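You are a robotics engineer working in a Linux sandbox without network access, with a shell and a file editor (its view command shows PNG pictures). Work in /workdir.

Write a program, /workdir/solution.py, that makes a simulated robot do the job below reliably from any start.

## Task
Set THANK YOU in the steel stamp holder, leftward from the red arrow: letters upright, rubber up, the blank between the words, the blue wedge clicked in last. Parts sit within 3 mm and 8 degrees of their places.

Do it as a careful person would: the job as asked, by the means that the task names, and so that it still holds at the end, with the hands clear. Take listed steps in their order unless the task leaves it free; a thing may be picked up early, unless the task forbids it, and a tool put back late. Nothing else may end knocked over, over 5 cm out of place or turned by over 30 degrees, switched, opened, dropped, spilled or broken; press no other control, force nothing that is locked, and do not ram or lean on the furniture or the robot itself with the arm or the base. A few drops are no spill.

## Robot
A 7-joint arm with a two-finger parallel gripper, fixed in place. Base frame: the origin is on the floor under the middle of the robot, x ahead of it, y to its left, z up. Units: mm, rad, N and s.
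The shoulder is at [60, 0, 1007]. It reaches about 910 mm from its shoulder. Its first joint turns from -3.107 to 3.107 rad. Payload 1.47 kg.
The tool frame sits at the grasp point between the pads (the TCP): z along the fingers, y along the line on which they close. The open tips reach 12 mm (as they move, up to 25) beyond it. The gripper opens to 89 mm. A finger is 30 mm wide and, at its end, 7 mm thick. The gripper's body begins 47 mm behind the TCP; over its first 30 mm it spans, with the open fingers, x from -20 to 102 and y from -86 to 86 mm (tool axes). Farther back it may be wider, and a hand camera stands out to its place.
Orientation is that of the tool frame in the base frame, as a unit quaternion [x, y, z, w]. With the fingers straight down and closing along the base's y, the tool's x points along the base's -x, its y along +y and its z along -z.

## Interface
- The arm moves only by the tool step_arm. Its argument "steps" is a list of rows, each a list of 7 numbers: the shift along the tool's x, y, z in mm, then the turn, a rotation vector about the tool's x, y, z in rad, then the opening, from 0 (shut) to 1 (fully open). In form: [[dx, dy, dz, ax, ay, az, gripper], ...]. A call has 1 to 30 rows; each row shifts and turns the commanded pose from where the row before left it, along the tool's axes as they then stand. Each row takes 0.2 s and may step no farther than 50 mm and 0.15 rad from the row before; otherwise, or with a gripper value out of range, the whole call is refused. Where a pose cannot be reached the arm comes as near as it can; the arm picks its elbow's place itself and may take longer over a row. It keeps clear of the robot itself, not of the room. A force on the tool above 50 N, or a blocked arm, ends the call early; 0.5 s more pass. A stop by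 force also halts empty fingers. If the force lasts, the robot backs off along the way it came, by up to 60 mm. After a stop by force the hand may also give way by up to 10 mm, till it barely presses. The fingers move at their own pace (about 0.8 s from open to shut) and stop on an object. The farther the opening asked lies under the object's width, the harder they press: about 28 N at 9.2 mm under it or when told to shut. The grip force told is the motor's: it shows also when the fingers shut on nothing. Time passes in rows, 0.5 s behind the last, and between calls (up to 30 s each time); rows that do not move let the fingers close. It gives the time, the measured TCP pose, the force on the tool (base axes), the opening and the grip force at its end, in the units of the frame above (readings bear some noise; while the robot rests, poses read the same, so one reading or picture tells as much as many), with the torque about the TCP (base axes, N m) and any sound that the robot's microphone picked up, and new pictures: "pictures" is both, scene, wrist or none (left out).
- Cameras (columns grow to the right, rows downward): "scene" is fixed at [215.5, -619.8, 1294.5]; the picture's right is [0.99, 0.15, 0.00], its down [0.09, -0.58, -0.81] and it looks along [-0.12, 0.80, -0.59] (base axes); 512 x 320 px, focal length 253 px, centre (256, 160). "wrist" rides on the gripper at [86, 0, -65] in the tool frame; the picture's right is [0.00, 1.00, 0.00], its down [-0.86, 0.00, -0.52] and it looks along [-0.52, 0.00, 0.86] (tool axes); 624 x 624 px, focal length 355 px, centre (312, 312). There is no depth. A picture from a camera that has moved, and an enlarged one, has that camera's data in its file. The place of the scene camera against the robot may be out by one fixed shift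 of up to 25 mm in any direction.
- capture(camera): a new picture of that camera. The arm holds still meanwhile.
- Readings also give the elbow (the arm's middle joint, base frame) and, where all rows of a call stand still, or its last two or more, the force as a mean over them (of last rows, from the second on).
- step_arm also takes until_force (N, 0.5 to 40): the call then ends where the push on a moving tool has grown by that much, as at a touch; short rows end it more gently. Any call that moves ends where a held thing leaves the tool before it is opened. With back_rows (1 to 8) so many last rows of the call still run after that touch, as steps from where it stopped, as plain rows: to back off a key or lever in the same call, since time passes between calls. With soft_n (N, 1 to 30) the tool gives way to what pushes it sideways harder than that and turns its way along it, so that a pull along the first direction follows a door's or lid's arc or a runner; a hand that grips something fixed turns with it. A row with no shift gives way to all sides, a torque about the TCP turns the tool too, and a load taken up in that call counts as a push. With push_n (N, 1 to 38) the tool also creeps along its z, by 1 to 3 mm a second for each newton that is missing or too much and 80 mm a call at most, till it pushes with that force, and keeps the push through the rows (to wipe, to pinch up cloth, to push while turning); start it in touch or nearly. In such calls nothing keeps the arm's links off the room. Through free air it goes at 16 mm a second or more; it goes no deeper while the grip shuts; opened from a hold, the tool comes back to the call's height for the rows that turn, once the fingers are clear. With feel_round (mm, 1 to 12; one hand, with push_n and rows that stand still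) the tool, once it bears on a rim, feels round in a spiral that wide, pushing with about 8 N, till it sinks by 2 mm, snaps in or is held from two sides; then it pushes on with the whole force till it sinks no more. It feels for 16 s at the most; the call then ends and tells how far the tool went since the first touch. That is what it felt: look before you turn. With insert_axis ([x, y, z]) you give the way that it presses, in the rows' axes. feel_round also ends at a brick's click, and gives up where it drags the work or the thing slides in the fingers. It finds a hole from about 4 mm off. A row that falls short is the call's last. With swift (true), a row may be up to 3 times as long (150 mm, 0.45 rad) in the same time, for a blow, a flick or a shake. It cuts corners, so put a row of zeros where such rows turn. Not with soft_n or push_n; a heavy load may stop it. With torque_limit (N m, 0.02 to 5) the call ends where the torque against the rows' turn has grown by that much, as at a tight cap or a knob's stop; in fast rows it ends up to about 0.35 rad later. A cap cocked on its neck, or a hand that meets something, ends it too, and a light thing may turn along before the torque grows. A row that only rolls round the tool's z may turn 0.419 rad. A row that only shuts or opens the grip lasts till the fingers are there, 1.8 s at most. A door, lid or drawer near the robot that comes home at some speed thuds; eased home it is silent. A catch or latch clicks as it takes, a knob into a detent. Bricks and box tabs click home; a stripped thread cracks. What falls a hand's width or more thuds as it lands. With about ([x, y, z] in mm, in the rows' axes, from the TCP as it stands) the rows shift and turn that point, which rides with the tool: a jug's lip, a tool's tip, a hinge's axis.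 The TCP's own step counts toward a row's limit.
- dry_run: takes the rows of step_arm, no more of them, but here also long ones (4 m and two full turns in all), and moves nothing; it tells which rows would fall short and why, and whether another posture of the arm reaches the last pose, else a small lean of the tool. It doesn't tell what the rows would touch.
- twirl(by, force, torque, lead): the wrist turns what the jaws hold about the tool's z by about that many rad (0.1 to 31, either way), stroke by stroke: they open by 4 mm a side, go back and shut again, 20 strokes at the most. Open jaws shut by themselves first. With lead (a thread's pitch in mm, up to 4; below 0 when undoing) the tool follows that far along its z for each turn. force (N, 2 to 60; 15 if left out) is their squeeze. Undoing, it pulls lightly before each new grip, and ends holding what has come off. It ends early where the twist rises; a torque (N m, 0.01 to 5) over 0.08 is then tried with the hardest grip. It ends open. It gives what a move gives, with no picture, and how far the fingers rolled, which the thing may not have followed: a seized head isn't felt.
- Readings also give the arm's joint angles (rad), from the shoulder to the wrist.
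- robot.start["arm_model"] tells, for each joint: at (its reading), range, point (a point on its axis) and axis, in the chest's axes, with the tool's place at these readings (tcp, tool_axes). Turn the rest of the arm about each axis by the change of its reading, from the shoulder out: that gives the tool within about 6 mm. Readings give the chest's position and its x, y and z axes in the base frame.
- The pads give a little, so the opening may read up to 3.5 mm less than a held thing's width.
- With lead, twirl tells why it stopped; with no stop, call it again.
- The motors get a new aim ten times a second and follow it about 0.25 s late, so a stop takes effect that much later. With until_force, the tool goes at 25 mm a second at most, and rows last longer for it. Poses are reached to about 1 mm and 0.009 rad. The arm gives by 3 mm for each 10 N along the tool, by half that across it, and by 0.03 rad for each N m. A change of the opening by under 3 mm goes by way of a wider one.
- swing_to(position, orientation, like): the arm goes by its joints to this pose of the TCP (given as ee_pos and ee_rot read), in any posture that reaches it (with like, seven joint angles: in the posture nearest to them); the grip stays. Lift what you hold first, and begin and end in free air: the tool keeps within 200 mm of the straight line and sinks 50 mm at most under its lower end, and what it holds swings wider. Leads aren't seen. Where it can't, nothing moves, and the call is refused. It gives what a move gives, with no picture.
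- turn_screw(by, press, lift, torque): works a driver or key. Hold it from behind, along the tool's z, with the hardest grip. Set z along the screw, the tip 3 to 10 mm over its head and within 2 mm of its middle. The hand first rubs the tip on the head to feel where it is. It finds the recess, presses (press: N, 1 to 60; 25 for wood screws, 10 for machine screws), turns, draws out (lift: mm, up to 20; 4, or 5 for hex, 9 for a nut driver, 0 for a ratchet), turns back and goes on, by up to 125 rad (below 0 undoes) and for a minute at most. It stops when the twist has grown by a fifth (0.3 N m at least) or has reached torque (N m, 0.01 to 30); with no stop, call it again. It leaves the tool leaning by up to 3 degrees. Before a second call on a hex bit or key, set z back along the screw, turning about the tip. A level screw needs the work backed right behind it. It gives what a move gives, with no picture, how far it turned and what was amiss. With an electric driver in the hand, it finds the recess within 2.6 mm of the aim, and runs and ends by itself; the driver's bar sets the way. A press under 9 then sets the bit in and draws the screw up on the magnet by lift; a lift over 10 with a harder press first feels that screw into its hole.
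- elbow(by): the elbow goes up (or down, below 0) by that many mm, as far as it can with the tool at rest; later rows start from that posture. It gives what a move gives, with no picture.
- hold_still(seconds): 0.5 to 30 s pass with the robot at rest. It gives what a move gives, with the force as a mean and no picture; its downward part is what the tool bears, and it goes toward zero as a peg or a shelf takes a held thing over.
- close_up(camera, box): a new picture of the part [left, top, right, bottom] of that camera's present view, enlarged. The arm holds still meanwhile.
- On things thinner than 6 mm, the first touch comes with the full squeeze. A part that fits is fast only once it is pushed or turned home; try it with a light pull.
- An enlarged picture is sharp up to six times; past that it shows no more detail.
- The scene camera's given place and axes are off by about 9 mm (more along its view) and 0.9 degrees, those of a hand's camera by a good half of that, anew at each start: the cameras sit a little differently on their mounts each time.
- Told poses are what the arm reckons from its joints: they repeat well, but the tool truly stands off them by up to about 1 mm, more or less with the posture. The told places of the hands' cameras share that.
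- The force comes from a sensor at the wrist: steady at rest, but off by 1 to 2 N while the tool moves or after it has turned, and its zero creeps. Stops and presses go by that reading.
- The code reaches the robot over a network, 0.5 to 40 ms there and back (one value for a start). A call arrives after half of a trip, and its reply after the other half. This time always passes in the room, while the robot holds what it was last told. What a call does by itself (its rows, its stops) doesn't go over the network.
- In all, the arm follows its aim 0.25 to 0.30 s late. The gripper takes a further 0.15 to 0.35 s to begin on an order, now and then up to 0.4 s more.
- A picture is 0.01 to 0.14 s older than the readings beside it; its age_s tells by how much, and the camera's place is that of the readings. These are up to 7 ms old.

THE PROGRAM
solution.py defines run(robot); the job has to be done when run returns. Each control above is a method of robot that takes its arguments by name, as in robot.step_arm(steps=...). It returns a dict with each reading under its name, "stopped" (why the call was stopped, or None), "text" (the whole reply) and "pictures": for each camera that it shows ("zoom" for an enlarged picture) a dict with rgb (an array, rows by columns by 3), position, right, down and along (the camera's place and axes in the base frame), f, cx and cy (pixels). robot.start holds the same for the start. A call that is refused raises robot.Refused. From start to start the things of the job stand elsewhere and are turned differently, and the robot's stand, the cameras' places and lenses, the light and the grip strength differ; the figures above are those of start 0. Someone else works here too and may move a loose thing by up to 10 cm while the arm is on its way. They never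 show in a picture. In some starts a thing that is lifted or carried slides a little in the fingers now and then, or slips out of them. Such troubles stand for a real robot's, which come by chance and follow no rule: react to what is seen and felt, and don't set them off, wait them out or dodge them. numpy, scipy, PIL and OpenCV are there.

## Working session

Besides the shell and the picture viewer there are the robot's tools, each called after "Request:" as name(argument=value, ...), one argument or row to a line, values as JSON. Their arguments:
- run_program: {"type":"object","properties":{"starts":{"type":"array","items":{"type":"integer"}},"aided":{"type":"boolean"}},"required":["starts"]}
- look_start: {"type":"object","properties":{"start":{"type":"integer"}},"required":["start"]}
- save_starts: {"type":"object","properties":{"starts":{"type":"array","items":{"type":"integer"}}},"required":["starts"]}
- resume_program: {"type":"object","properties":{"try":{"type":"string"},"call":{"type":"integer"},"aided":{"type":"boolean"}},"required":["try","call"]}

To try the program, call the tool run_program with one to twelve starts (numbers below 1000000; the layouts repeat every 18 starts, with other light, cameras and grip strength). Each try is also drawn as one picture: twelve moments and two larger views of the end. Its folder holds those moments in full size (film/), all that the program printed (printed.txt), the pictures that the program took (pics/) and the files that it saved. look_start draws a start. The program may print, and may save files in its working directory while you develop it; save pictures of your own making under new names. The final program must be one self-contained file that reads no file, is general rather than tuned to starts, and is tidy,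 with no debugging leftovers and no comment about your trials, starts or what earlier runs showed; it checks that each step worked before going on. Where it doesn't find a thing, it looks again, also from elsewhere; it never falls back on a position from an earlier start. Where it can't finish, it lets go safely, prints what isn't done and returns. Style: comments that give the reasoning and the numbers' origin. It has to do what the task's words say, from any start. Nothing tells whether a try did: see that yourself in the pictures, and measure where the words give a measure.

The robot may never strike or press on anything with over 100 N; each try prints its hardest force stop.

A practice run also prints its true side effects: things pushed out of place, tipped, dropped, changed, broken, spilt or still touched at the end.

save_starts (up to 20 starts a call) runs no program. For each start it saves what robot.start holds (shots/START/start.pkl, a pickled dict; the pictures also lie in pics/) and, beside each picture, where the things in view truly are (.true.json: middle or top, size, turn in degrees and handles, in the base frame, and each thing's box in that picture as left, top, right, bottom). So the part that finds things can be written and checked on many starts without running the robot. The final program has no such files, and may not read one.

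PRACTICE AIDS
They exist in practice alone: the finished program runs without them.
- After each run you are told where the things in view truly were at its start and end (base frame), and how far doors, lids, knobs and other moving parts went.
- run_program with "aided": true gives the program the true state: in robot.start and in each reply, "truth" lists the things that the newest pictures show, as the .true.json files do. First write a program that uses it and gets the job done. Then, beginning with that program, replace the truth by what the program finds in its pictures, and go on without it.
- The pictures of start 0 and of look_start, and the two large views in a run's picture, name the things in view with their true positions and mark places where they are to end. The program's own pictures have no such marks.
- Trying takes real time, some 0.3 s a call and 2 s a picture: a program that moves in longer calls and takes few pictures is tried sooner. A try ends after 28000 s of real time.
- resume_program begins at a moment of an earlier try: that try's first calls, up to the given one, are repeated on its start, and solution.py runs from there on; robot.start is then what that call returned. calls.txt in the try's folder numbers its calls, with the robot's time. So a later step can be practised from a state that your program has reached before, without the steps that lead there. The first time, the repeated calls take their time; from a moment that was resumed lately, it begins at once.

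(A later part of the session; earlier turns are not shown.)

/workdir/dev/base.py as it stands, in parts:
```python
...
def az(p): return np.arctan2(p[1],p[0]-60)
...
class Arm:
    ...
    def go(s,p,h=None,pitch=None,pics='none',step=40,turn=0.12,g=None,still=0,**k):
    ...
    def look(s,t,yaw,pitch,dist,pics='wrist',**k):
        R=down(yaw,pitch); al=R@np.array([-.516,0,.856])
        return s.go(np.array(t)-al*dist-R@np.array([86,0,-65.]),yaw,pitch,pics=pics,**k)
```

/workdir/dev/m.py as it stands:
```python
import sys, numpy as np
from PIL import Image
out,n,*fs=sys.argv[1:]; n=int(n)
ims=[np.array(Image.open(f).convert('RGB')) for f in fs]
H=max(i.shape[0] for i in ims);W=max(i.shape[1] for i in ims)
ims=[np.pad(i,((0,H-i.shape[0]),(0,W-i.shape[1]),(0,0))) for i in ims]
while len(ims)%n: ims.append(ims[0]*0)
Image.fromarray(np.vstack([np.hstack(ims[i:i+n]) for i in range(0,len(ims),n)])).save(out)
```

View /workdir/runs/007_start0/film.png

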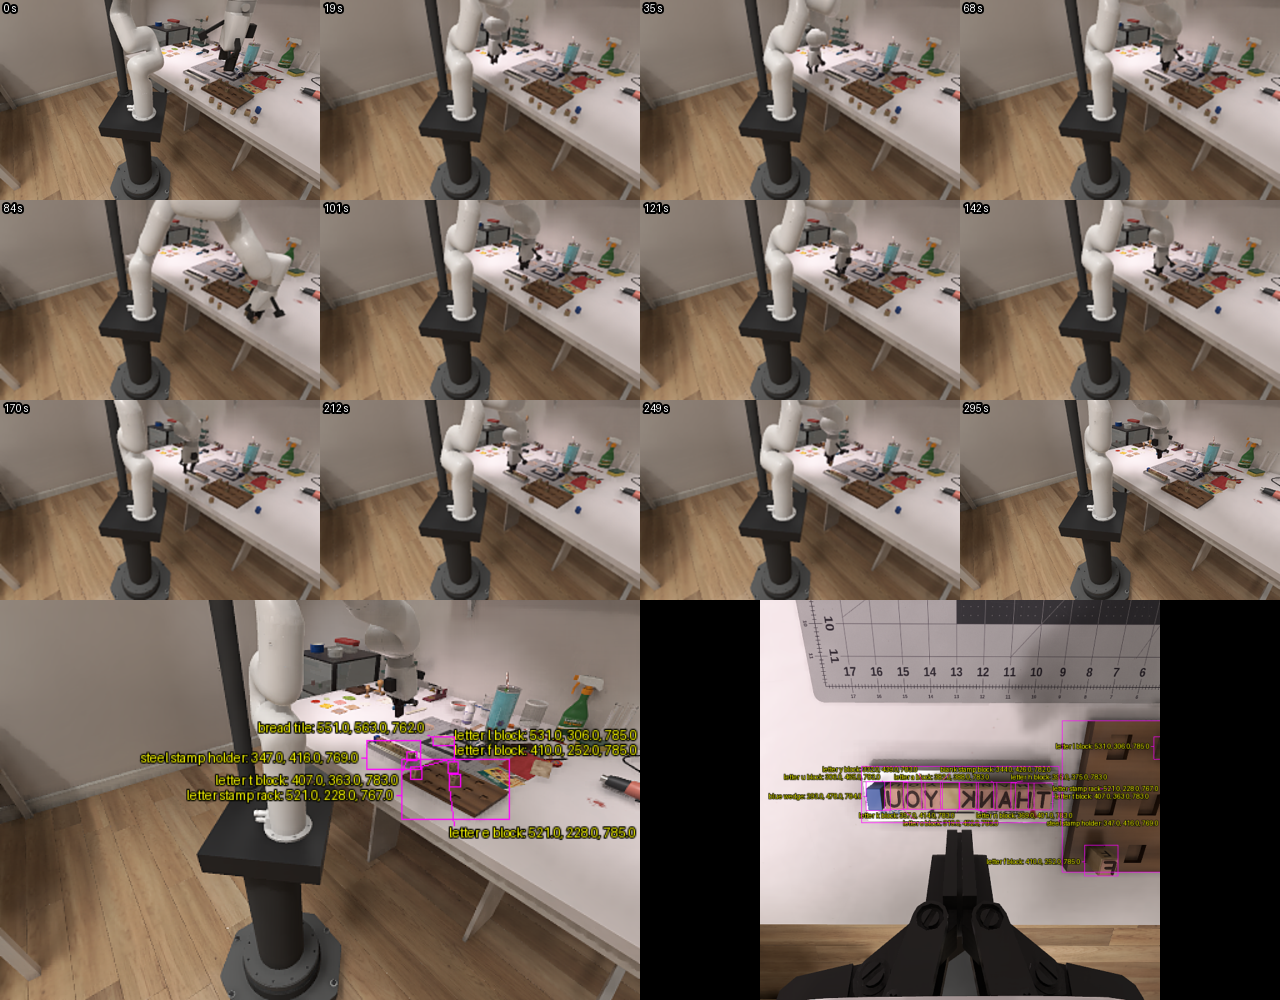

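```bash
cd /workdir/runs/007_start0/pics; python3 ../../../dev/m.py /workdir/dev/a.png 3 003_zoom.png 005_zoom.png 008_zoom.png 082_wrist.png 083_zoom.png 102_zoom.png 203_wrist.png 204_zoom.png 215_zoom.png; cat 003_zoom.json; echo; cat 005_zoom.json
```

```text
{"position": [215.5, -619.8, 1294.5], "right": [0.989, 0.1476, 0.0], "down": [0.0869, -0.5824, -0.8082], "along": [-0.1193, 0.7994, -0.5888], "f": 476.8, "cx": 32.0, "cy": 224.0, "age_s": 0.038}
{"position": [215.5, -619.8, 1294.5], "right": [0.989, 0.1476, 0.0], "down": [0.0869, -0.5824, -0.8082], "along": [-0.1193, 0.7994, -0.5888], "f": 476.8, "cx": 32.0, "cy": 224.0, "age_s": 0.03}
```

View /workdir/dev/a.png

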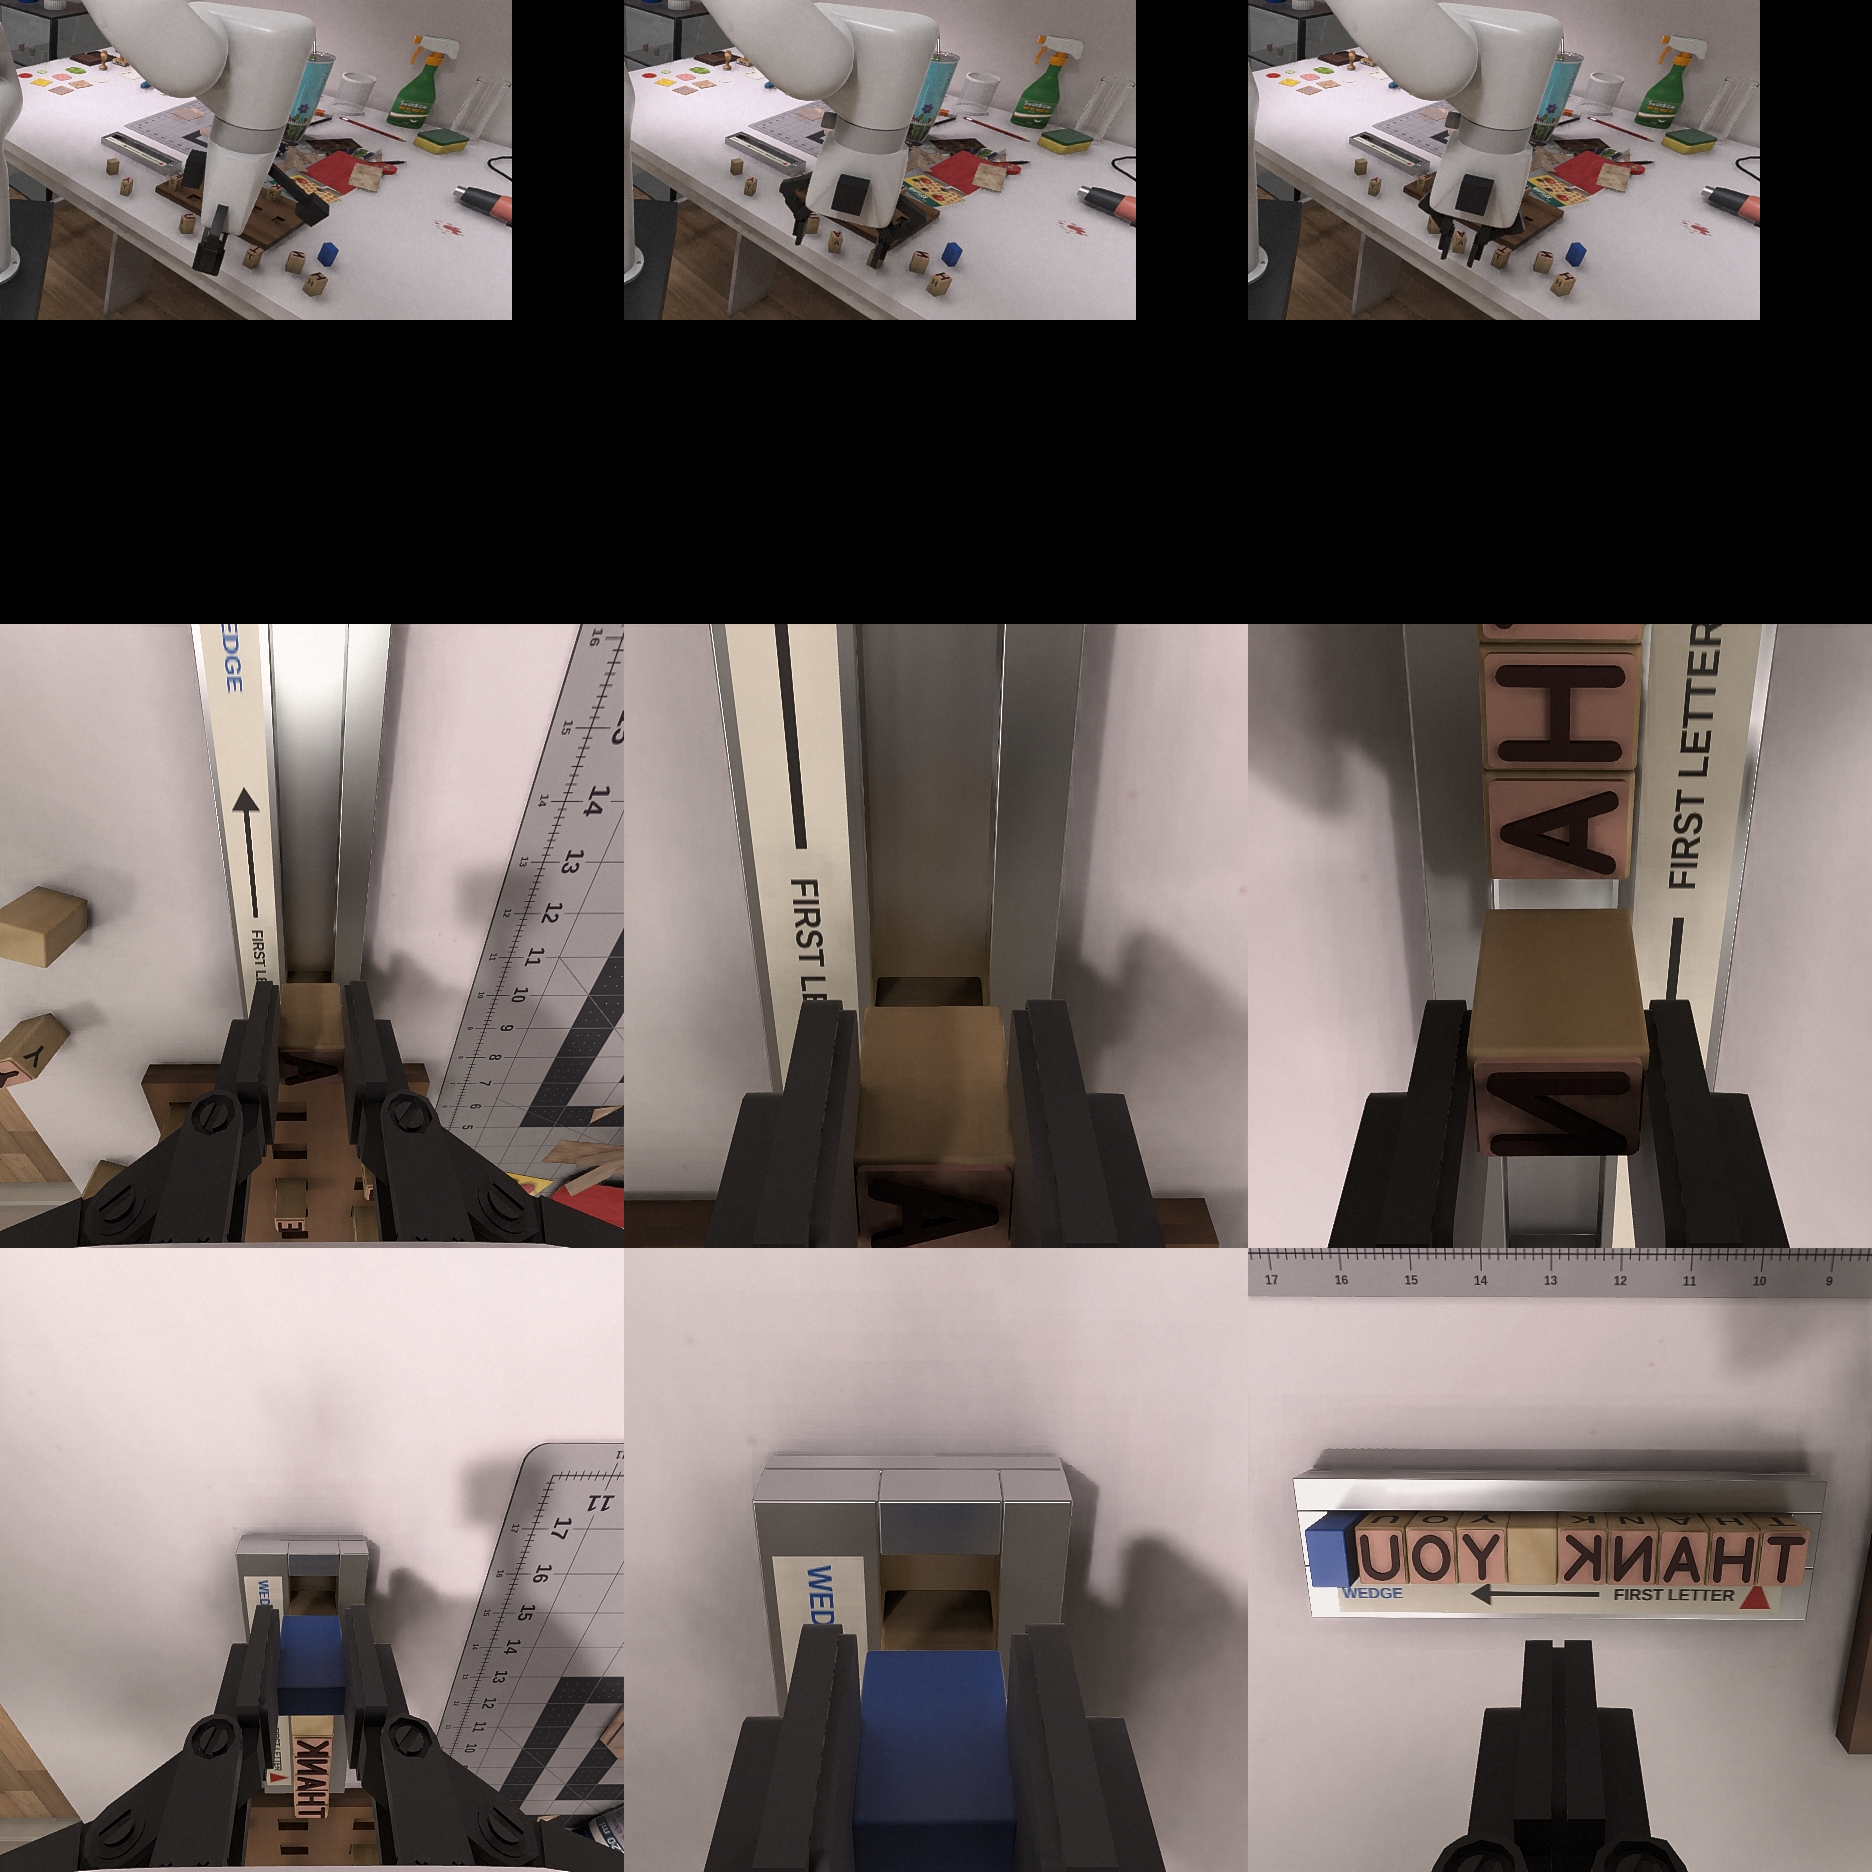

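```bash
cd /workdir; cat dev/base.py > solution.py; cat >> solution.py <<'E'
def run(robot):
    a=Arm(robot); log=[]
    T={t['name']:t for t in robot.start['truth']}
    H=np.array([346.4,417.2,778])
    def cu(tag,cam,box):
        o=robot.close_up(camera=cam,box=[int(b) for b in box]); log.append((tag,a.o['ee_pos'],a.o['ee_rot'],a.o['grip_width'],o['pictures']['zoom'])); return o
    sc=robot.start['pictures']['scene']
    def scene_zoom(p,w):
        d=p-sc['position']; x=sc['f']*d@sc['right']/(d@sc['along'])+256; y=sc['f']*d@sc['down']/(d@sc['along'])+160
        x=np.clip(x,w*1.6,512-w*1.6);y=np.clip(y,w,320-w); cu('hand','scene',[x-w*1.6,y-w,x+w*1.6,y+w])
    P=np.array([380,-220,1000.]); d=P-sc['position']; h0=np.arctan2(d[1],d[0])
    for hh,g in ((h0-np.pi/2,.25),(h0,.25),(h0,.4)):
        a.go(P,hh,0,g=g,still=5); scene_zoom(a.p+[0,0,110],85); scene_zoom(a.p+[0,0,30],30)
    a.go([400,200,1000],0,0,g=1)
    a.look(H,np.radians(45),0.54,250,pics='none',still=3)
    for x in (165,260,355): o=cu('label','wrist',[x,260,x+104,364])
    print(o['text'],o.keys())
    T.update({'letter e block':{'centre':[521,228,785]},'letter l block':{'centre':[531,306,785]}})
    for c in 'thankyouefl':
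        w=np.array(T[f'letter {c} block']['centre'])+[0,0,17]
        a.look(w,az(w),0.54,250,pics='none',still=2); cu(c,'wrist',[270,270,354,354])
    pickle.dump(log,open('log.pkl','wb'))
    print(robot.dry_run(steps=[[0,0,10,0,0,0,1],[600,0,0,0,0,0,1]]))
    print(robot.dry_run(steps=[[0,0,10,0,0,0,1]]))
E
```

```text
(no output)
```

Request:
run_program(
  starts=[0],
  aided=true,
)

```text
start 0: the program ran to its end; ended at 42 s after 38 calls; force stops 0; side effects: none; picture: runs/008_start0/film.png
truly, at the start (base frame, mm): letter t block middle [514.0, 37.0, 777.0], turned 134.0 degrees; letter h block middle [594.0, -19.0, 777.0], turned -66.0 degrees; letter a block middle [452.0, 71.0, 777.0], turned 176.0 degrees; letter n block middle [581.0, 33.0, 777.0], turned 76.0 degrees; letter k block middle [599.0, 238.0, 785.0], turned -45.0 degrees; blank stamp block middle [282.0, 323.0, 776.0], turned 116.0 degrees; letter y block middle [310.0, 241.0, 777.0], turned 154.0 degrees; letter o block middle [497.0, 340.0, 785.0], turned -45.0 degrees; letter u block middle [417.0, 121.0, 777.0], turned -79.0 degrees; blue wedge middle [640.0, 59.0, 778.0], turned -167.0 degrees; letter f block middle [410.0, 252.0, 785.0], turned -45.0 degrees
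truly, at the end (base frame, mm): letter t block middle [514.0, 37.0, 777.0], turned 134.0 degrees; letter h block middle [594.0, -19.0, 777.0], turned -66.0 degrees; letter a block middle [452.0, 71.0, 777.0], turned 176.0 degrees; letter n block middle [581.0, 33.0, 777.0], turned 76.0 degrees; letter k block middle [599.0, 238.0, 785.0], turned -45.0 degrees; blank stamp block middle [282.0, 323.0, 776.0], turned 116.0 degrees; letter y block middle [310.0, 241.0, 777.0], turned 154.0 degrees; letter o block middle [497.0, 340.0, 785.0], turned -45.0 degrees; letter u block middle [417.0, 121.0, 777.0], turned -79.0 degrees; blue wedge middle [640.0, 59.0, 778.0], turned -167.0 degrees; letter l block middle [531.0, 306.0, 785.0], turned -45.0 degrees; letter e block middle [521.0, 228.0, 785.0], turned -45.0 degrees; letter f block middle [410.0, 252.0, 785.0], turned -45.0 degrees; letter stamp rack middle [521.0, 228.0, 767.0], turned -45.0 degrees; printed box card middle [681.0, 300.0, 762.0], turned -63.0 degrees; steel stamp holder middle [346.0, 417.0, 769.0], turned -45.0 degrees
, 18.0], 'yaw': -45.0, 'tilt': 0, 'foot_top_z': [760.0, 778.0]}], 'pictures': {}}
{'stopped': None, 'text': 'every row is in reach', 'every row is in reach': '', 'truth': [{'name': 'letter t block', 'centre': [514.0, 37.0, 777.0], 'size': [18.0, 22.0, 34.0], 'yaw': 134.0, 'tilt': 0, 'foot_top_z': [760.0, 794.0]}, {'name': 'letter h block', 'centre': [594.0, -19.0, 777.0], 'size': [18.0, 22.0, 34.0], 'yaw': -66.0, 'tilt': 0, 'foot_top_z': [760.0, 794.0]}, {'name': 'letter a block', 'centre': [452.0, 71.0, 777.0], 'size': [18.0, 22.0, 34.0], 'yaw': 176.0, 'tilt': 0, 'foot_top_z': [760.0, 794.0]}, {'name': 'letter n block', 'centre': [581.0, 33.0, 777.0], 'size': [18.0, 22.0, 34.0], 'yaw':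 76.0, 'tilt': 0, 'foot_top_z': [760.0, 794.0]}, {'name': 'letter k block', 'centre': [599.0, 238.0, 785.0], 'size': [18.0, 22.0, 34.0], 'yaw': -45.0, 'tilt': 0, 'foot_top_z': [768.0, 802.0]}, {'name': 'blank stamp block', 'centre': [282.0, 323.0, 776.0], 'size': [18.0, 22.0, 32.0], 'yaw': 116.0, 'tilt': 0, 'foot_top_z': [760.0, 792.0]}, {'name': 'letter y block', 'centre': [310.0, 241.0, 777.0], 'size': [18.0, 22.0, 34.0], 'yaw': 154.0, 'tilt': 0, 'foot_top_z': [760.0, 794.0]}, {'name': 'letter o block', 'centre': [497.0, 340.0, 785.0], 'size': [18.0, 22.0, 34.0], 'yaw': -45.0, 'tilt': 0, 'foot_top_z': [768.0, 802.0]}, {'name': 'letter u block', 'centre': [417.0, 121.0, 777.0], 'size': [18.0, 22.0, 34.0], 'yaw': -79.0, 'tilt': 0, 'foot_top_z': [760.0, 794.0]}, {'name': 'blue wedge', 'centre': [640.0, 59.0, 778.0], 'size': [14.0, 22.0, 36.0], 'yaw': -167.0, 'tilt': 0, 'foot_top_z': [760.0, 796.0]}, {'name': 'letter l block', 'centre': [531.0, 306.0, 785.0], 'size': [18.0, 22.0, 34.0], 'yaw': -45.0, 'tilt': 0, 'foot_top_z': [768.0, 802.0]}, {'name': 'letter e block', 'centre': [521.0, 228.0, 785.0], 'size': [18.0, 22.0, 34.0], 'yaw': -45.0, 'tilt': 0, 'foot_top_z': [768.0, 802.0]}, {'name': 'letter f block', 'centre': [410.0, 252.0, 785.0], 'size': [18.0, 22.0, 34.0], 'yaw': -45.0, 'tilt': 0, 'foot_top_z': [768.0, 802.0]}, {'name': 'letter stamp rack', 'centre': [521.0, 228.0, 767.0], 'size': [250.0, 175.0, 14.0], 'yaw': -45.0, 'tilt': 0, 'foot_top_z': [760.0, 774.0]}, {'name': 'printed box card', 'centre': [681.0, 300.0, 762.0], 'size': [112.0, 88.0, 0.0], 'yaw': -63.0, 'tilt': 0, 'foot_top_z': [762.0, 762.0]}, {'name': 'steel stamp holder', 'centre': [346.0, 417.0, 769.0], 'size': [202.0, 58.0, 18.0], 'yaw': -45.0, 'tilt': 0, 'foot_top_z': [760.0, 778.0]}], 'pictures':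 {}}
```

```bash
cd /workdir; grep "'stopped'" runs/008_start0/printed.txt | cut -c1-520; cat > dev/geo.py <<'E'
import pickle, numpy as np, cv2
from scipy.spatial.transform import Rotation as Rot
L=pickle.load(open('runs/008_start0/log.pkl','rb'))
def proj(c,P):
    d=P-c['position']; z=d@c['along']; return (c['f']*(d@c['right'])/z+c['cx']-.5).astype('f'),(c['f']*(d@c['down'])/z+c['cy']-.5).astype('f')
out=[]
hand=[l for l in L if l[0]=='hand']
for k,(t,p,q,g,c) in enumerate(hand):
    R=Rot.from_quat(q).as_matrix(); ax=R[:,0] if k<2 else R[:,1]
    s=1.6 if k%2==0 else 4.8
    X,Z=np.meshgrid((np.arange(560)-280)/s,(np.arange(640)-640)/s+50)
    im=cv2.remap(c['rgb'],*proj(c,np.array(p)+X[...,None]*ax+Z[...,None]*R[:,2]),cv2.INTER_CUBIC)
    im=(255*(im/255.)**.6).astype('uint8')
    st=50 if k%2==0 else 10
    for x in range(-150,151,st): cv2.line(im,(int(280+x*s),0),(int(280+x*s),640),(0,200,0) if x else (255,0,0),1)
    for z in range(-350,51,st): cv2.line(im,(0,int(640+(z-50)*s)),(560,int(640+(z-50)*s)),(0,200,0) if z else (255,0,0),1)
    out.append(im)
cv2.imwrite('dev/a.png',np.vstack([np.hstack(out[::2]),np.hstack(out[1::2])])[...,::-1])
lab=[l[4] for l in L if l[0]=='label']
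M=np.zeros((624,624+190*6,3),'uint8')
for i,c in enumerate(lab): M[:,i*570:i*570+624]=c['rgb']; print(c['f'],c['cx'],c['cy'])
cv2.imwrite('dev/label.png',M[...,::-1])
G=[l[4]['rgb'][::2,::2] for l in L if len(l[0])==1]; G.append(G[0]*0)
G=np.vstack([np.hstack(G[:6]),np.hstack(G[6:])])
cv2.imwrite('dev/b.png',np.vstack([np.pad(M,((0,0),(0,G.shape[1]-M.shape[1]),(0,0))),G])[...,::-1])
E
python3 dev/geo.py
```

```text
6.00 times; it has an f, cx and cy of its own dict_keys(['stopped', 'text', '6.00 times; it has an f, cx and cy of its own', 'truth', 'pictures'])
{'stopped': None, 'text': 'would fall short: row 2 (row 2: the arm is stretched; short by 299.0 mm and 0.0 rad; no clear posture reaches the last pose from here)', 'would fall short': 'row 2 (row 2: the arm is stretched; short by 299.0 mm and 0.0 rad; no clear posture reaches the last pose from here)', 'truth': [{'name': 'letter t block', 'centre': [514.0, 37.0, 777.0], 'size': [18.0, 22.0, 34.0], 'yaw': 134.0, 'tilt': 0, 'foot_top_z': [760.0, 794.0]}, {'name': 'letter h block', 'centre': [594.0, -19.0, 777.0], 'si
{'stopped': None, 'text': 'every row is in reach', 'every row is in reach': '', 'truth': [{'name': 'letter t block', 'centre': [514.0, 37.0, 777.0], 'size': [18.0, 22.0, 34.0], 'yaw': 134.0, 'tilt': 0, 'foot_top_z': [760.0, 794.0]}, {'name': 'letter h block', 'centre': [594.0, -19.0, 777.0], 'size': [18.0, 22.0, 34.0], 'yaw': -66.0, 'tilt': 0, 'foot_top_z': [760.0, 794.0]}, {'name': 'letter a block', 'centre': [452.0, 71.0, 777.0], 'size': [18.0, 22.0, 34.0], 'yaw': 176.0, 'tilt': 0, 'foot_top_z': [760.0, 794.0]}, 
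2131.0 882.0 312.0
2131.0 312.0 312.0
2131.0 -258.0 312.0
```

View /workdir/dev/a.png

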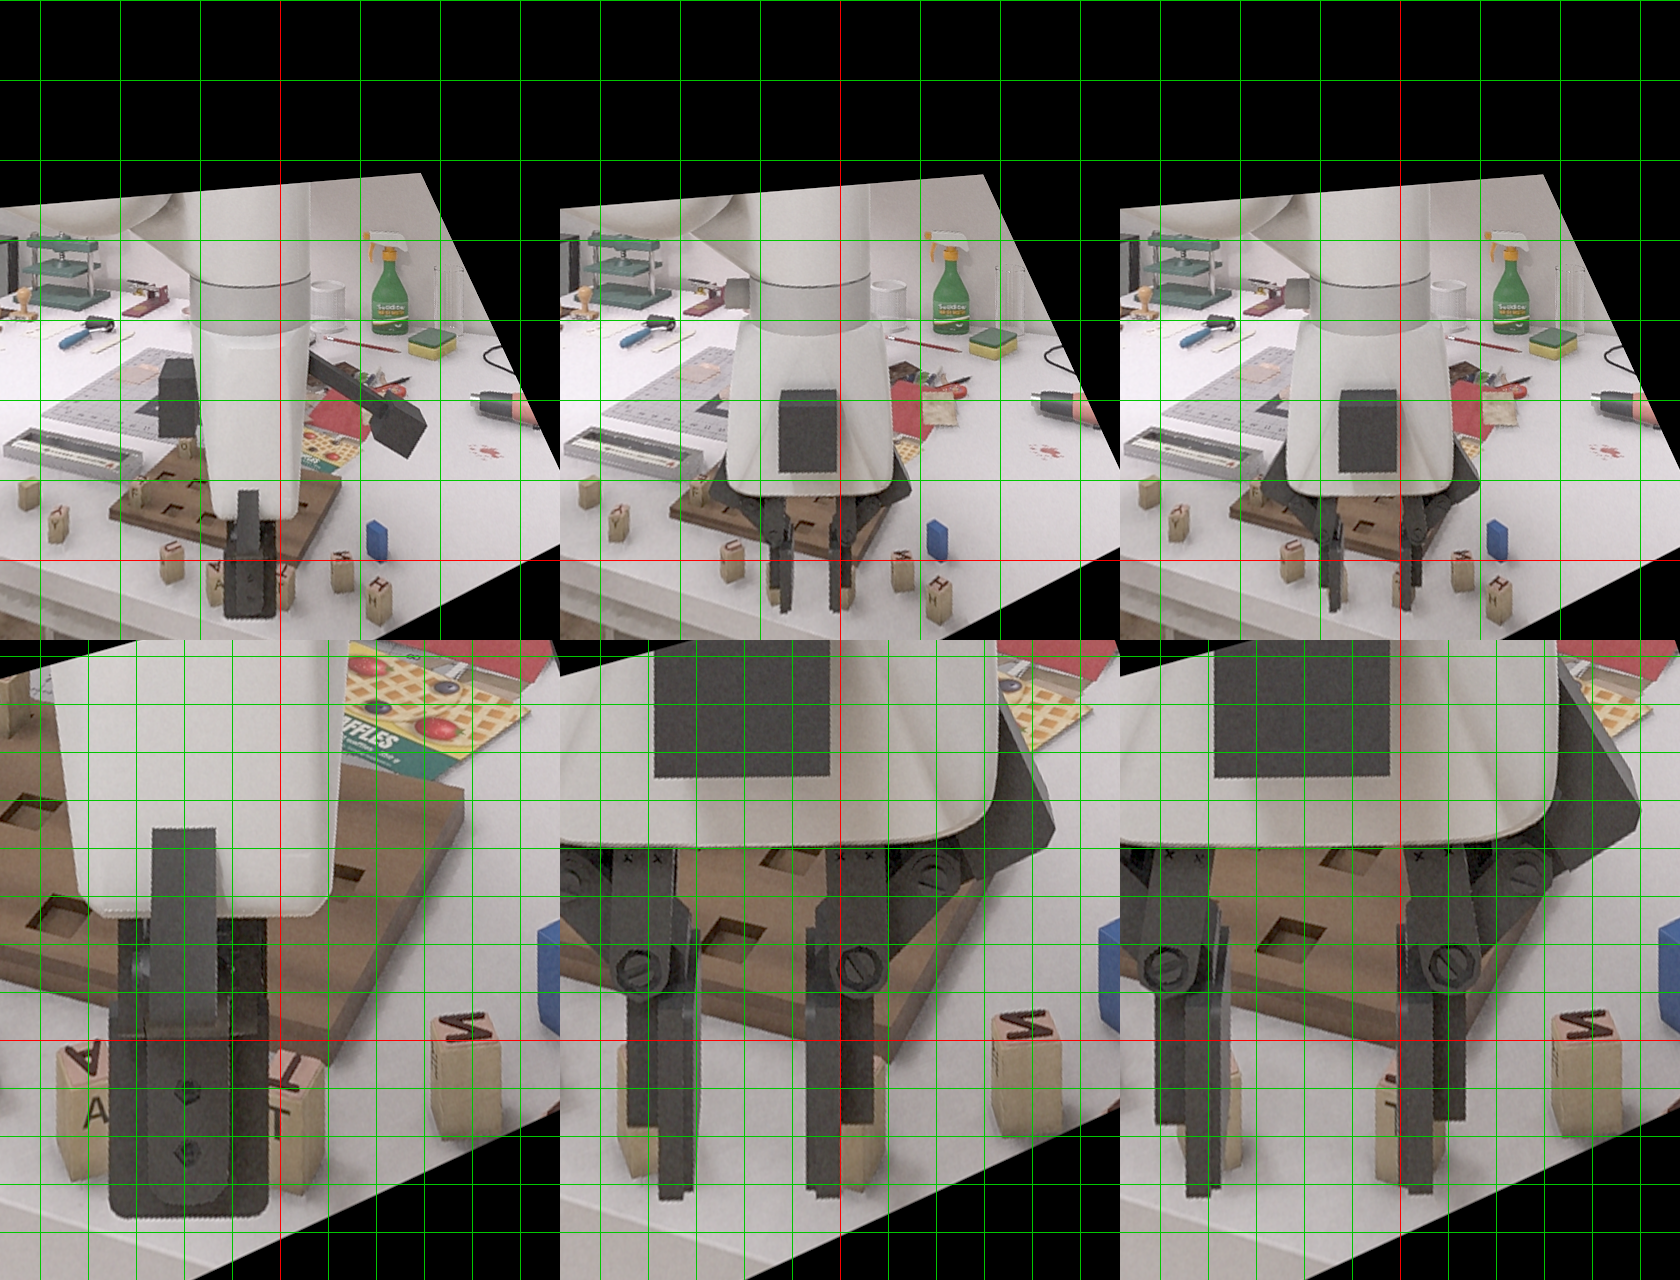

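View /workdir/dev/b.png

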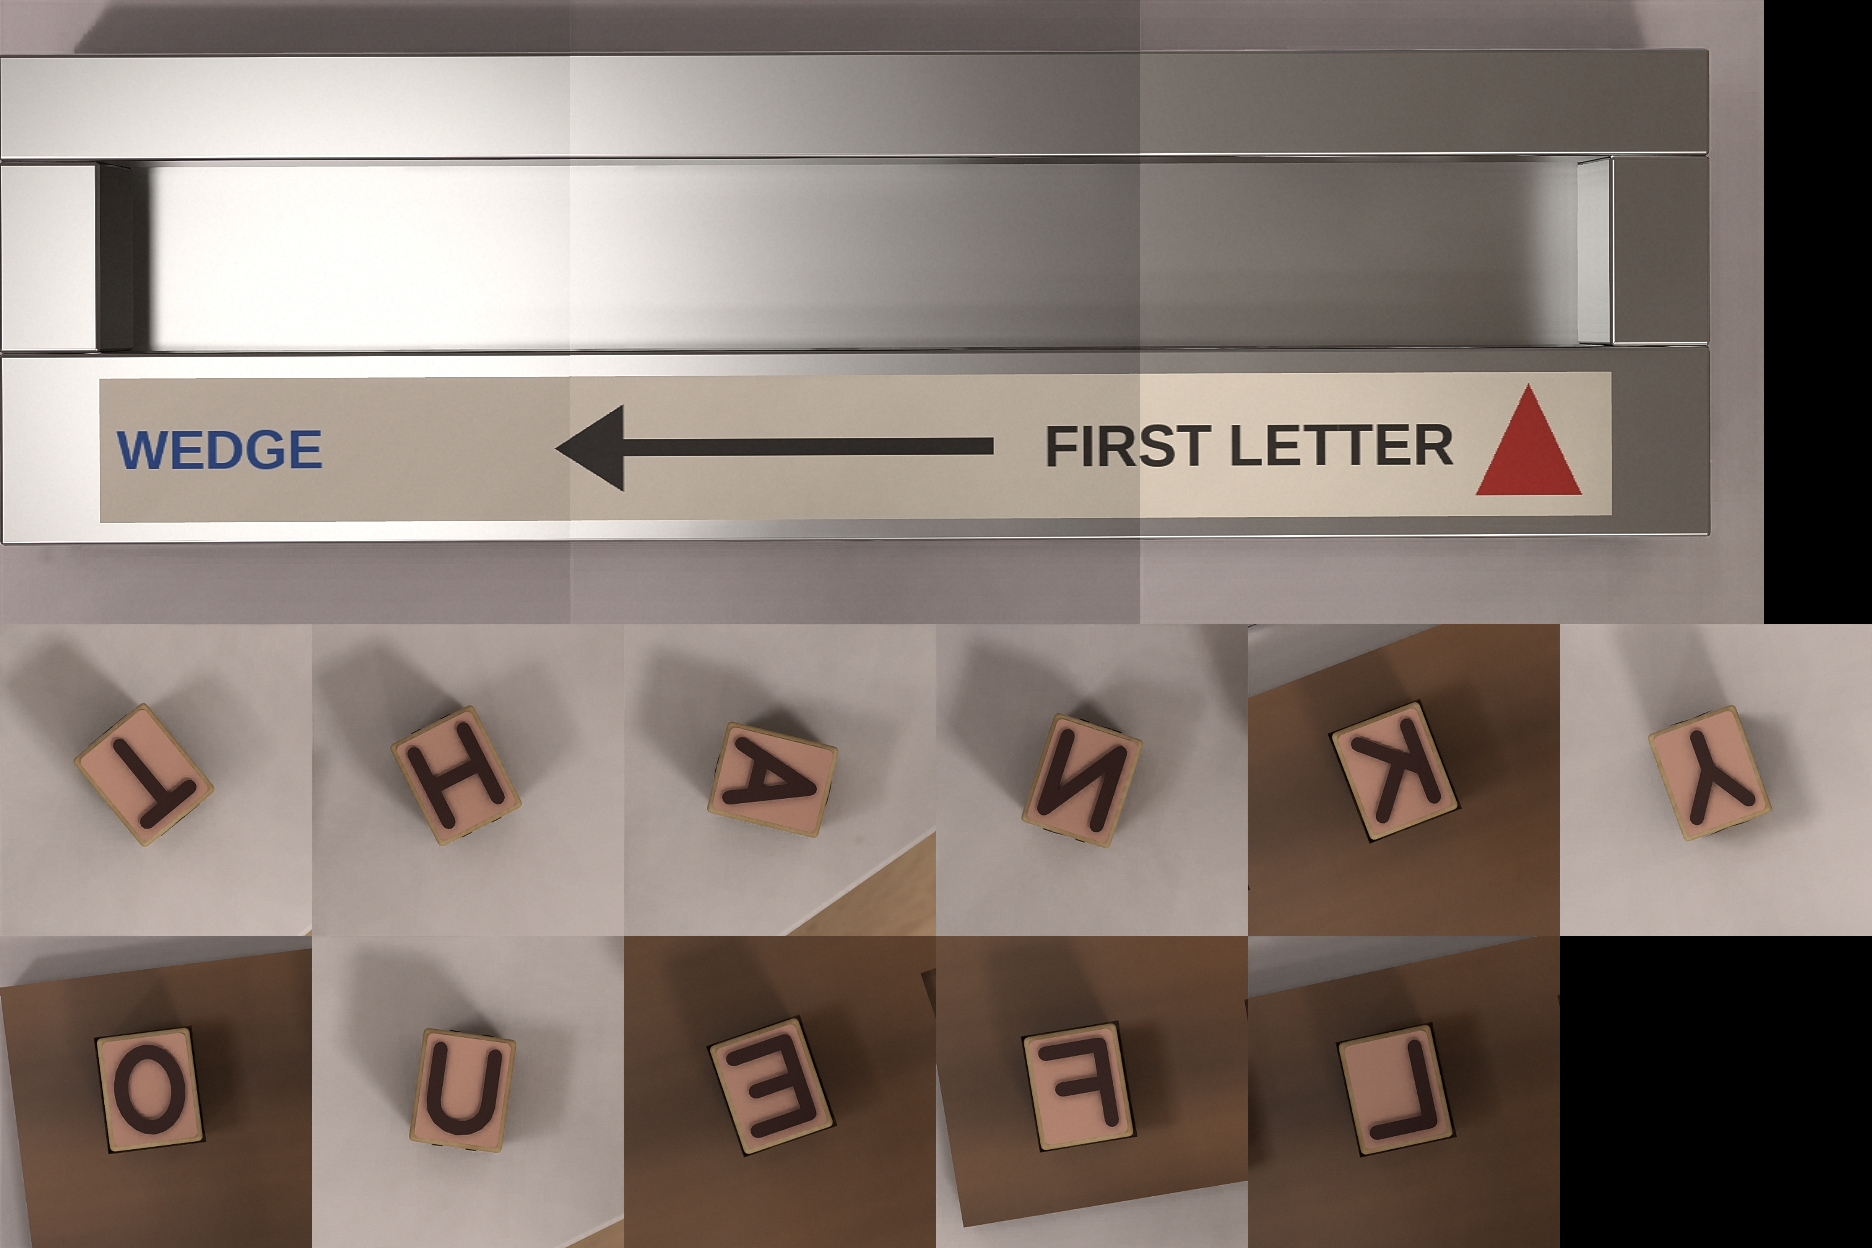

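```bash
cd /workdir; cat > dev/geo2.py <<'E'
import pickle, numpy as np, cv2
from scipy.optimize import least_squares
np.set_printoptions(precision=2,suppress=True,linewidth=170)
L=pickle.load(open('runs/008_start0/log.pkl','rb'))
M=cv2.imread('dev/label.png')[...,::-1].astype('f')
# label corners -> provisional frame, 10 px/mm
src=np.float32([[99.3,378.7],[1611.2,371.4],[1611.6,514.6],[99.7,522.6]])
k=8.46
dst=np.float32([[-89.37,8.48],[89.37,8.48],[89.37,-8.48],[-89.37,-8.48]])
Hm=cv2.getPerspectiveTransform(src,np.float32(dst*[10,-10]+[1100,520]))
R=cv2.warpPerspective(M,Hm,(2200,700),flags=cv2.INTER_CUBIC); g=R[...,1]
for x0,x1 in((110,190),(2010,2090),(1400,1500),(700,800)):
    p=g[:,x0:x1].mean(1); d=np.abs(np.gradient(p)); print([(round((520-i)/10,1),int(np.gradient(p)[i])) for i in range(1,699) if d[i]>6 and d[i]>=d[i-1] and d[i]>d[i+1]])
p=g[250:330].mean(0); d=np.abs(np.gradient(p)); print([(round((i-1100)/10,1),int(np.gradient(p)[i])) for i in range(1,2199) if d[i]>6 and d[i]>=d[i-1] and d[i]>d[i+1]])
lab=g[442:598,215:1985]; ink=(lab<0.62*lab[-4:].mean(0)).astype('uint8')
n,l,st,c=cv2.connectedComponentsWithStats(ink)
for s in sorted(st[1:].tolist()): print('u %.2f %.2f v %.2f %.2f'%((s[0]+215-.5-1100)/10,(s[0]+s[2]+215-.5-1100)/10,(520-s[1]-s[3]-442+.5)/10,(520-s[1]-442+.5)/10),s[4])
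col=np.nonzero(ink[:,900])[0]; print('shaft',(520-442-col[[0,-1]]+[.5,-.5])/10); row=np.nonzero(ink[50,500:800])[0]; print('head base',(row[-1]+715.5-1100)/10)
out=[]
yaw=dict(t=134,h=-66,a=176,n=76,k=-45,y=154,o=-45,u=-79,e=-45,f=-45,l=-45)
for t,p,q,_,c in L:
    if len(t)>1: continue
    im=c['rgb'].astype('f'); a=np.radians(yaw[t]); X=np.array([np.cos(a),np.sin(a),0]); ang=np.arctan2(X@c['down'],X@c['right'])
    b=cv2.GaussianBlur(im,(0,0),1.5)+3; pk=((np.log(b[...,0]/b[...,1])>.27)&(np.log(b[...,1]/b[...,2])<.3)&(b[...,0]>100)).astype('uint8')
    pk=cv2.morphologyEx(pk,cv2.MORPH_OPEN,np.ones((3,3))); pk[:140]=0;pk[480:]=0;pk[:,:140]=0;pk[:,460:]=0
    (cx,cy),(w,h),an=cv2.minAreaRect(np.argwhere(pk)[:,::-1].astype('f')); an=np.radians(an); an=an+np.round((ang-an)/(np.pi/2))*np.pi/2
    s=c['f']/252; print(t,w/s,h/s,np.degrees(an-ang))
    U,V=np.meshgrid((np.arange(300)-150)/14,(np.arange(350)-175)/14)
    r=cv2.remap(c['rgb'],(cx+s*(U*np.cos(an)-V*np.sin(an))).astype('f'),(cy+s*(U*np.sin(an)+V*np.cos(an))).astype('f'),cv2.INTER_CUBIC)
    out.append((t,r))
pickle.dump(out,open('dev/glyphs.pkl','wb'))
S=dict(t=[[(-5,7.5),(5,7.5)],[(0,7.5),(0,-7.5)]],h=[[(-5,7.5),(-5,-7.5)],[(5,7.5),(5,-7.5)],[(-5,0),(5,0)]],a=[[(-5,-7.5),(0,7.5),(5,-7.5)],[(-3,-2),(3,-2)]],
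n=[[(5,-7.5),(5,7.5),(-5,-7.5),(-5,7.5)]],k=[[(5,7.5),(5,-7.5)],[(-5,7.5),(5,-1)],[(2,1),(-5,-7.5)]],y=[[(-5,7.5),(0,0),(5,7.5)],[(0,0),(0,-7.5)]],
o=[[(5*np.cos(a),7.5*np.sin(a)) for a in np.linspace(0,2*np.pi,17)]],u=[[(-5,7.5),(-5,-3),(-3.5,-6.3),(0,-7.5),(3.5,-6.3),(5,-3),(5,7.5)]],e=[[(-5,7.5),(5,7.5),(5,-7.5),(-5,-7.5)],[(5,0),(-3,0)]],f=[[(-5,7.5),(5,7.5),(5,-7.5)],[(5,0),(-3,0)]],l=[[(5,7.5),(5,-7.5),(-5,-7.5)]])
for t,r in out:
    m=(abs(U)<7.6)&(abs(V)<9.6); m[::2]=0; P=np.c_[U[m],-V[m]]; I=r[...,0][m].astype(float); lo,hi=np.percentile(I,[10,70]); I=np.clip((hi*.8-I)/(hi*.8-lo),0,1)
    ns=[len(s) for s in S[t]]
    def f(x):
        d=np.full(len(P),99.);i=0;pts=x[1:].reshape(-1,2)
        for n in ns:
            for a,b in zip(pts[i:i+n-1],pts[i+1:i+n]):
                tt=np.clip((P-a)@(b-a)/((b-a)@(b-a)),0,1); d=np.minimum(d,np.linalg.norm(P-a-tt[:,None]*(b-a),axis=1))
            i+=n
        return np.r_[1/(1+np.exp(np.minimum((d-x[0]/2)/.1,30)))-I,(x-x0)*.3]
    x0=np.r_[2.6,np.concatenate(S[t]).ravel()]; x=least_squares(f,x0,max_nfev=30).x
    print(t,round(x[0],2),np.round(x[1:].reshape(-1,2),1).tolist())
E
python3 dev/geo2.py
```

```text
[(46.7, -40), (46.4, 74), (34.8, 24), (34.5, -84), (34.2, -12), (33.6, 76), (33.4, -10), (11.9, -90), (11.5, 19), (11.0, 89), (-10.8, -88), (-11.0, 32)]
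[(46.6, -15), (34.6, 67), (34.3, -65), (34.0, 20), (33.8, -9), (12.0, 84), (11.8, -43), (11.6, -46), (11.4, 18), (-10.7, 77), (-10.9, -73), (-11.1, 16)]
[(46.8, 15), (46.6, -26), (46.3, 16), (34.6, 80), (34.4, -96), (34.1, 15), (33.4, 26), (11.8, -20), (11.3, 10), (11.0, 22), (8.5, 44), (2.4, -45), (1.6, 29), (1.2, 6), (0.2, -10), (-0.3, 8), (-0.6, 7), (-1.1, -7), (-1.7, -10), (-2.4, 31), (-8.5, -43), (-10.7, 57), (-10.9, -64), (-11.1, 22)]
[(46.9, 25), (46.7, -31), (46.4, 70), (34.8, 14), (34.4, -68), (34.2, 82), (33.4, 41), (11.8, -32), (11.6, -53), (11.0, 84), (8.5, -46), (-8.5, 43), (-10.8, -59)]
[(-100.9, 86), (-100.6, -8), (-89.9, -100), (-89.3, -19), (-83.5, 19), (-83.1, 12), (-82.8, 11), (33.5, 13), (85.4, 16), (89.1, -84), (89.5, 83), (89.7, -74), (90.0, 6), (101.1, 22), (101.3, -8), (107.5, -74)]
u -87.35 -81.35 v -2.15 2.35 1305
u -80.85 -77.25 v -2.15 2.35 938
u -76.65 -72.65 v -2.15 2.25 971
u -72.05 -67.75 v -2.25 2.35 921
u -66.85 -63.25 v -2.15 2.35 855
u -35.75 16.05 v -5.05 5.15 12882
u 22.45 26.05 v -2.35 2.35 815
u 26.65 27.75 v -2.35 2.35 470
u 28.55 32.95 v -2.35 2.35 1158
u 33.35 37.55 v -2.45 2.55 1076
u 37.75 41.85 v -2.35 2.45 733
u 44.25 47.85 v -2.35 2.45 660
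u 48.55 52.35 v -2.35 2.35 1030
u 52.75 60.95 v -2.35 2.45 1405
u 61.55 65.45 v -2.35 2.45 1084
u 66.15 70.55 v -2.35 2.45 1242
u 73.25 85.75 v -6.05 7.15 8385
shaft [ 1.05 -0.95]
head base -27.65
t 20.069813517240267 16.03428356570862 -0.1758209418189568
h 20.203938411900026 16.10334994360633 -0.15787504822243498
a 20.152968620082838 16.141552875951394 -0.4289806103152751
n 16.110725865499983 20.16177134054079 0.5716638013748484
k 23.977298863805952 28.192898372652458 -0.49005975630939574
y 19.881066576215698 15.80161629625347 0.26736235482699056
o 27.221043056397818 24.06913280776228 7.18129507304487
u 16.13139476972757 20.148895175764963 0.6274760314625332
e 20.06787079764251 16.04313000828805 0.09492308785418284
f 26.772162609204443 31.23157124146322 -0.04063394331768875
l 20.24627162732089 16.165850716261808 -0.047640779070669104
t 2.84 [[-5.2, 7.2], [5.2, 7.2], [0.0, 7.2], [0.0, -7.2]]
h 2.78 [[-5.3, 7.1], [-5.2, -7.3], [5.2, 7.2], [5.3, -7.2], [-5.0, -0.0], [5.0, -0.0]]
a 2.88 [[-5.2, -7.2], [0.0, 7.1], [5.2, -7.2], [-3.0, -3.0], [3.0, -2.9]]
n 2.82 [[5.3, -7.1], [5.2, 7.2], [-5.2, -7.2], [-5.3, 7.2]]
k 1.68 [[6.3, 6.1], [5.0, -1.3], [-6.8, 8.8], [3.8, -2.5], [-3.6, -3.5], [-6.1, -8.2]]
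y 2.75 [[-5.2, 7.2], [-0.0, -0.8], [5.2, 7.2], [-0.0, -0.0], [0.0, -7.2]]
o 1.35 [[2.4, 6.1], [2.6, 6.4], [1.3, 7.2], [-1.7, 9.0], [7.0, 8.9], [-1.7, 9.1], [-2.1, 0.4], [-7.8, 0.1], [-7.1, 7.5], [-5.8, -3.5], [-5.3, -6.6], [-2.9, -7.1], [-1.3, -9.4], [3.4, -8.6], [0.1, -2.7], [13.1, -5.1], [5.9, -2.1]]
u 2.8 [[-5.3, 7.1], [-5.2, -3.6], [-3.4, -6.2], [0.0, -7.4], [3.4, -6.2], [5.1, -3.7], [5.2, 7.1]]
e 2.76 [[-5.2, 7.2], [5.2, 7.2], [5.2, -7.2], [-5.2, -7.3], [5.0, 0.0], [-3.1, -0.1]]
f 2.7 [[-0.7, 10.9], [6.0, 10.4], [6.0, -8.2], [6.1, -0.3], [6.0, 0.6]]
l 2.83 [[5.3, 7.2], [5.2, -7.2], [-5.2, -7.2]]
```

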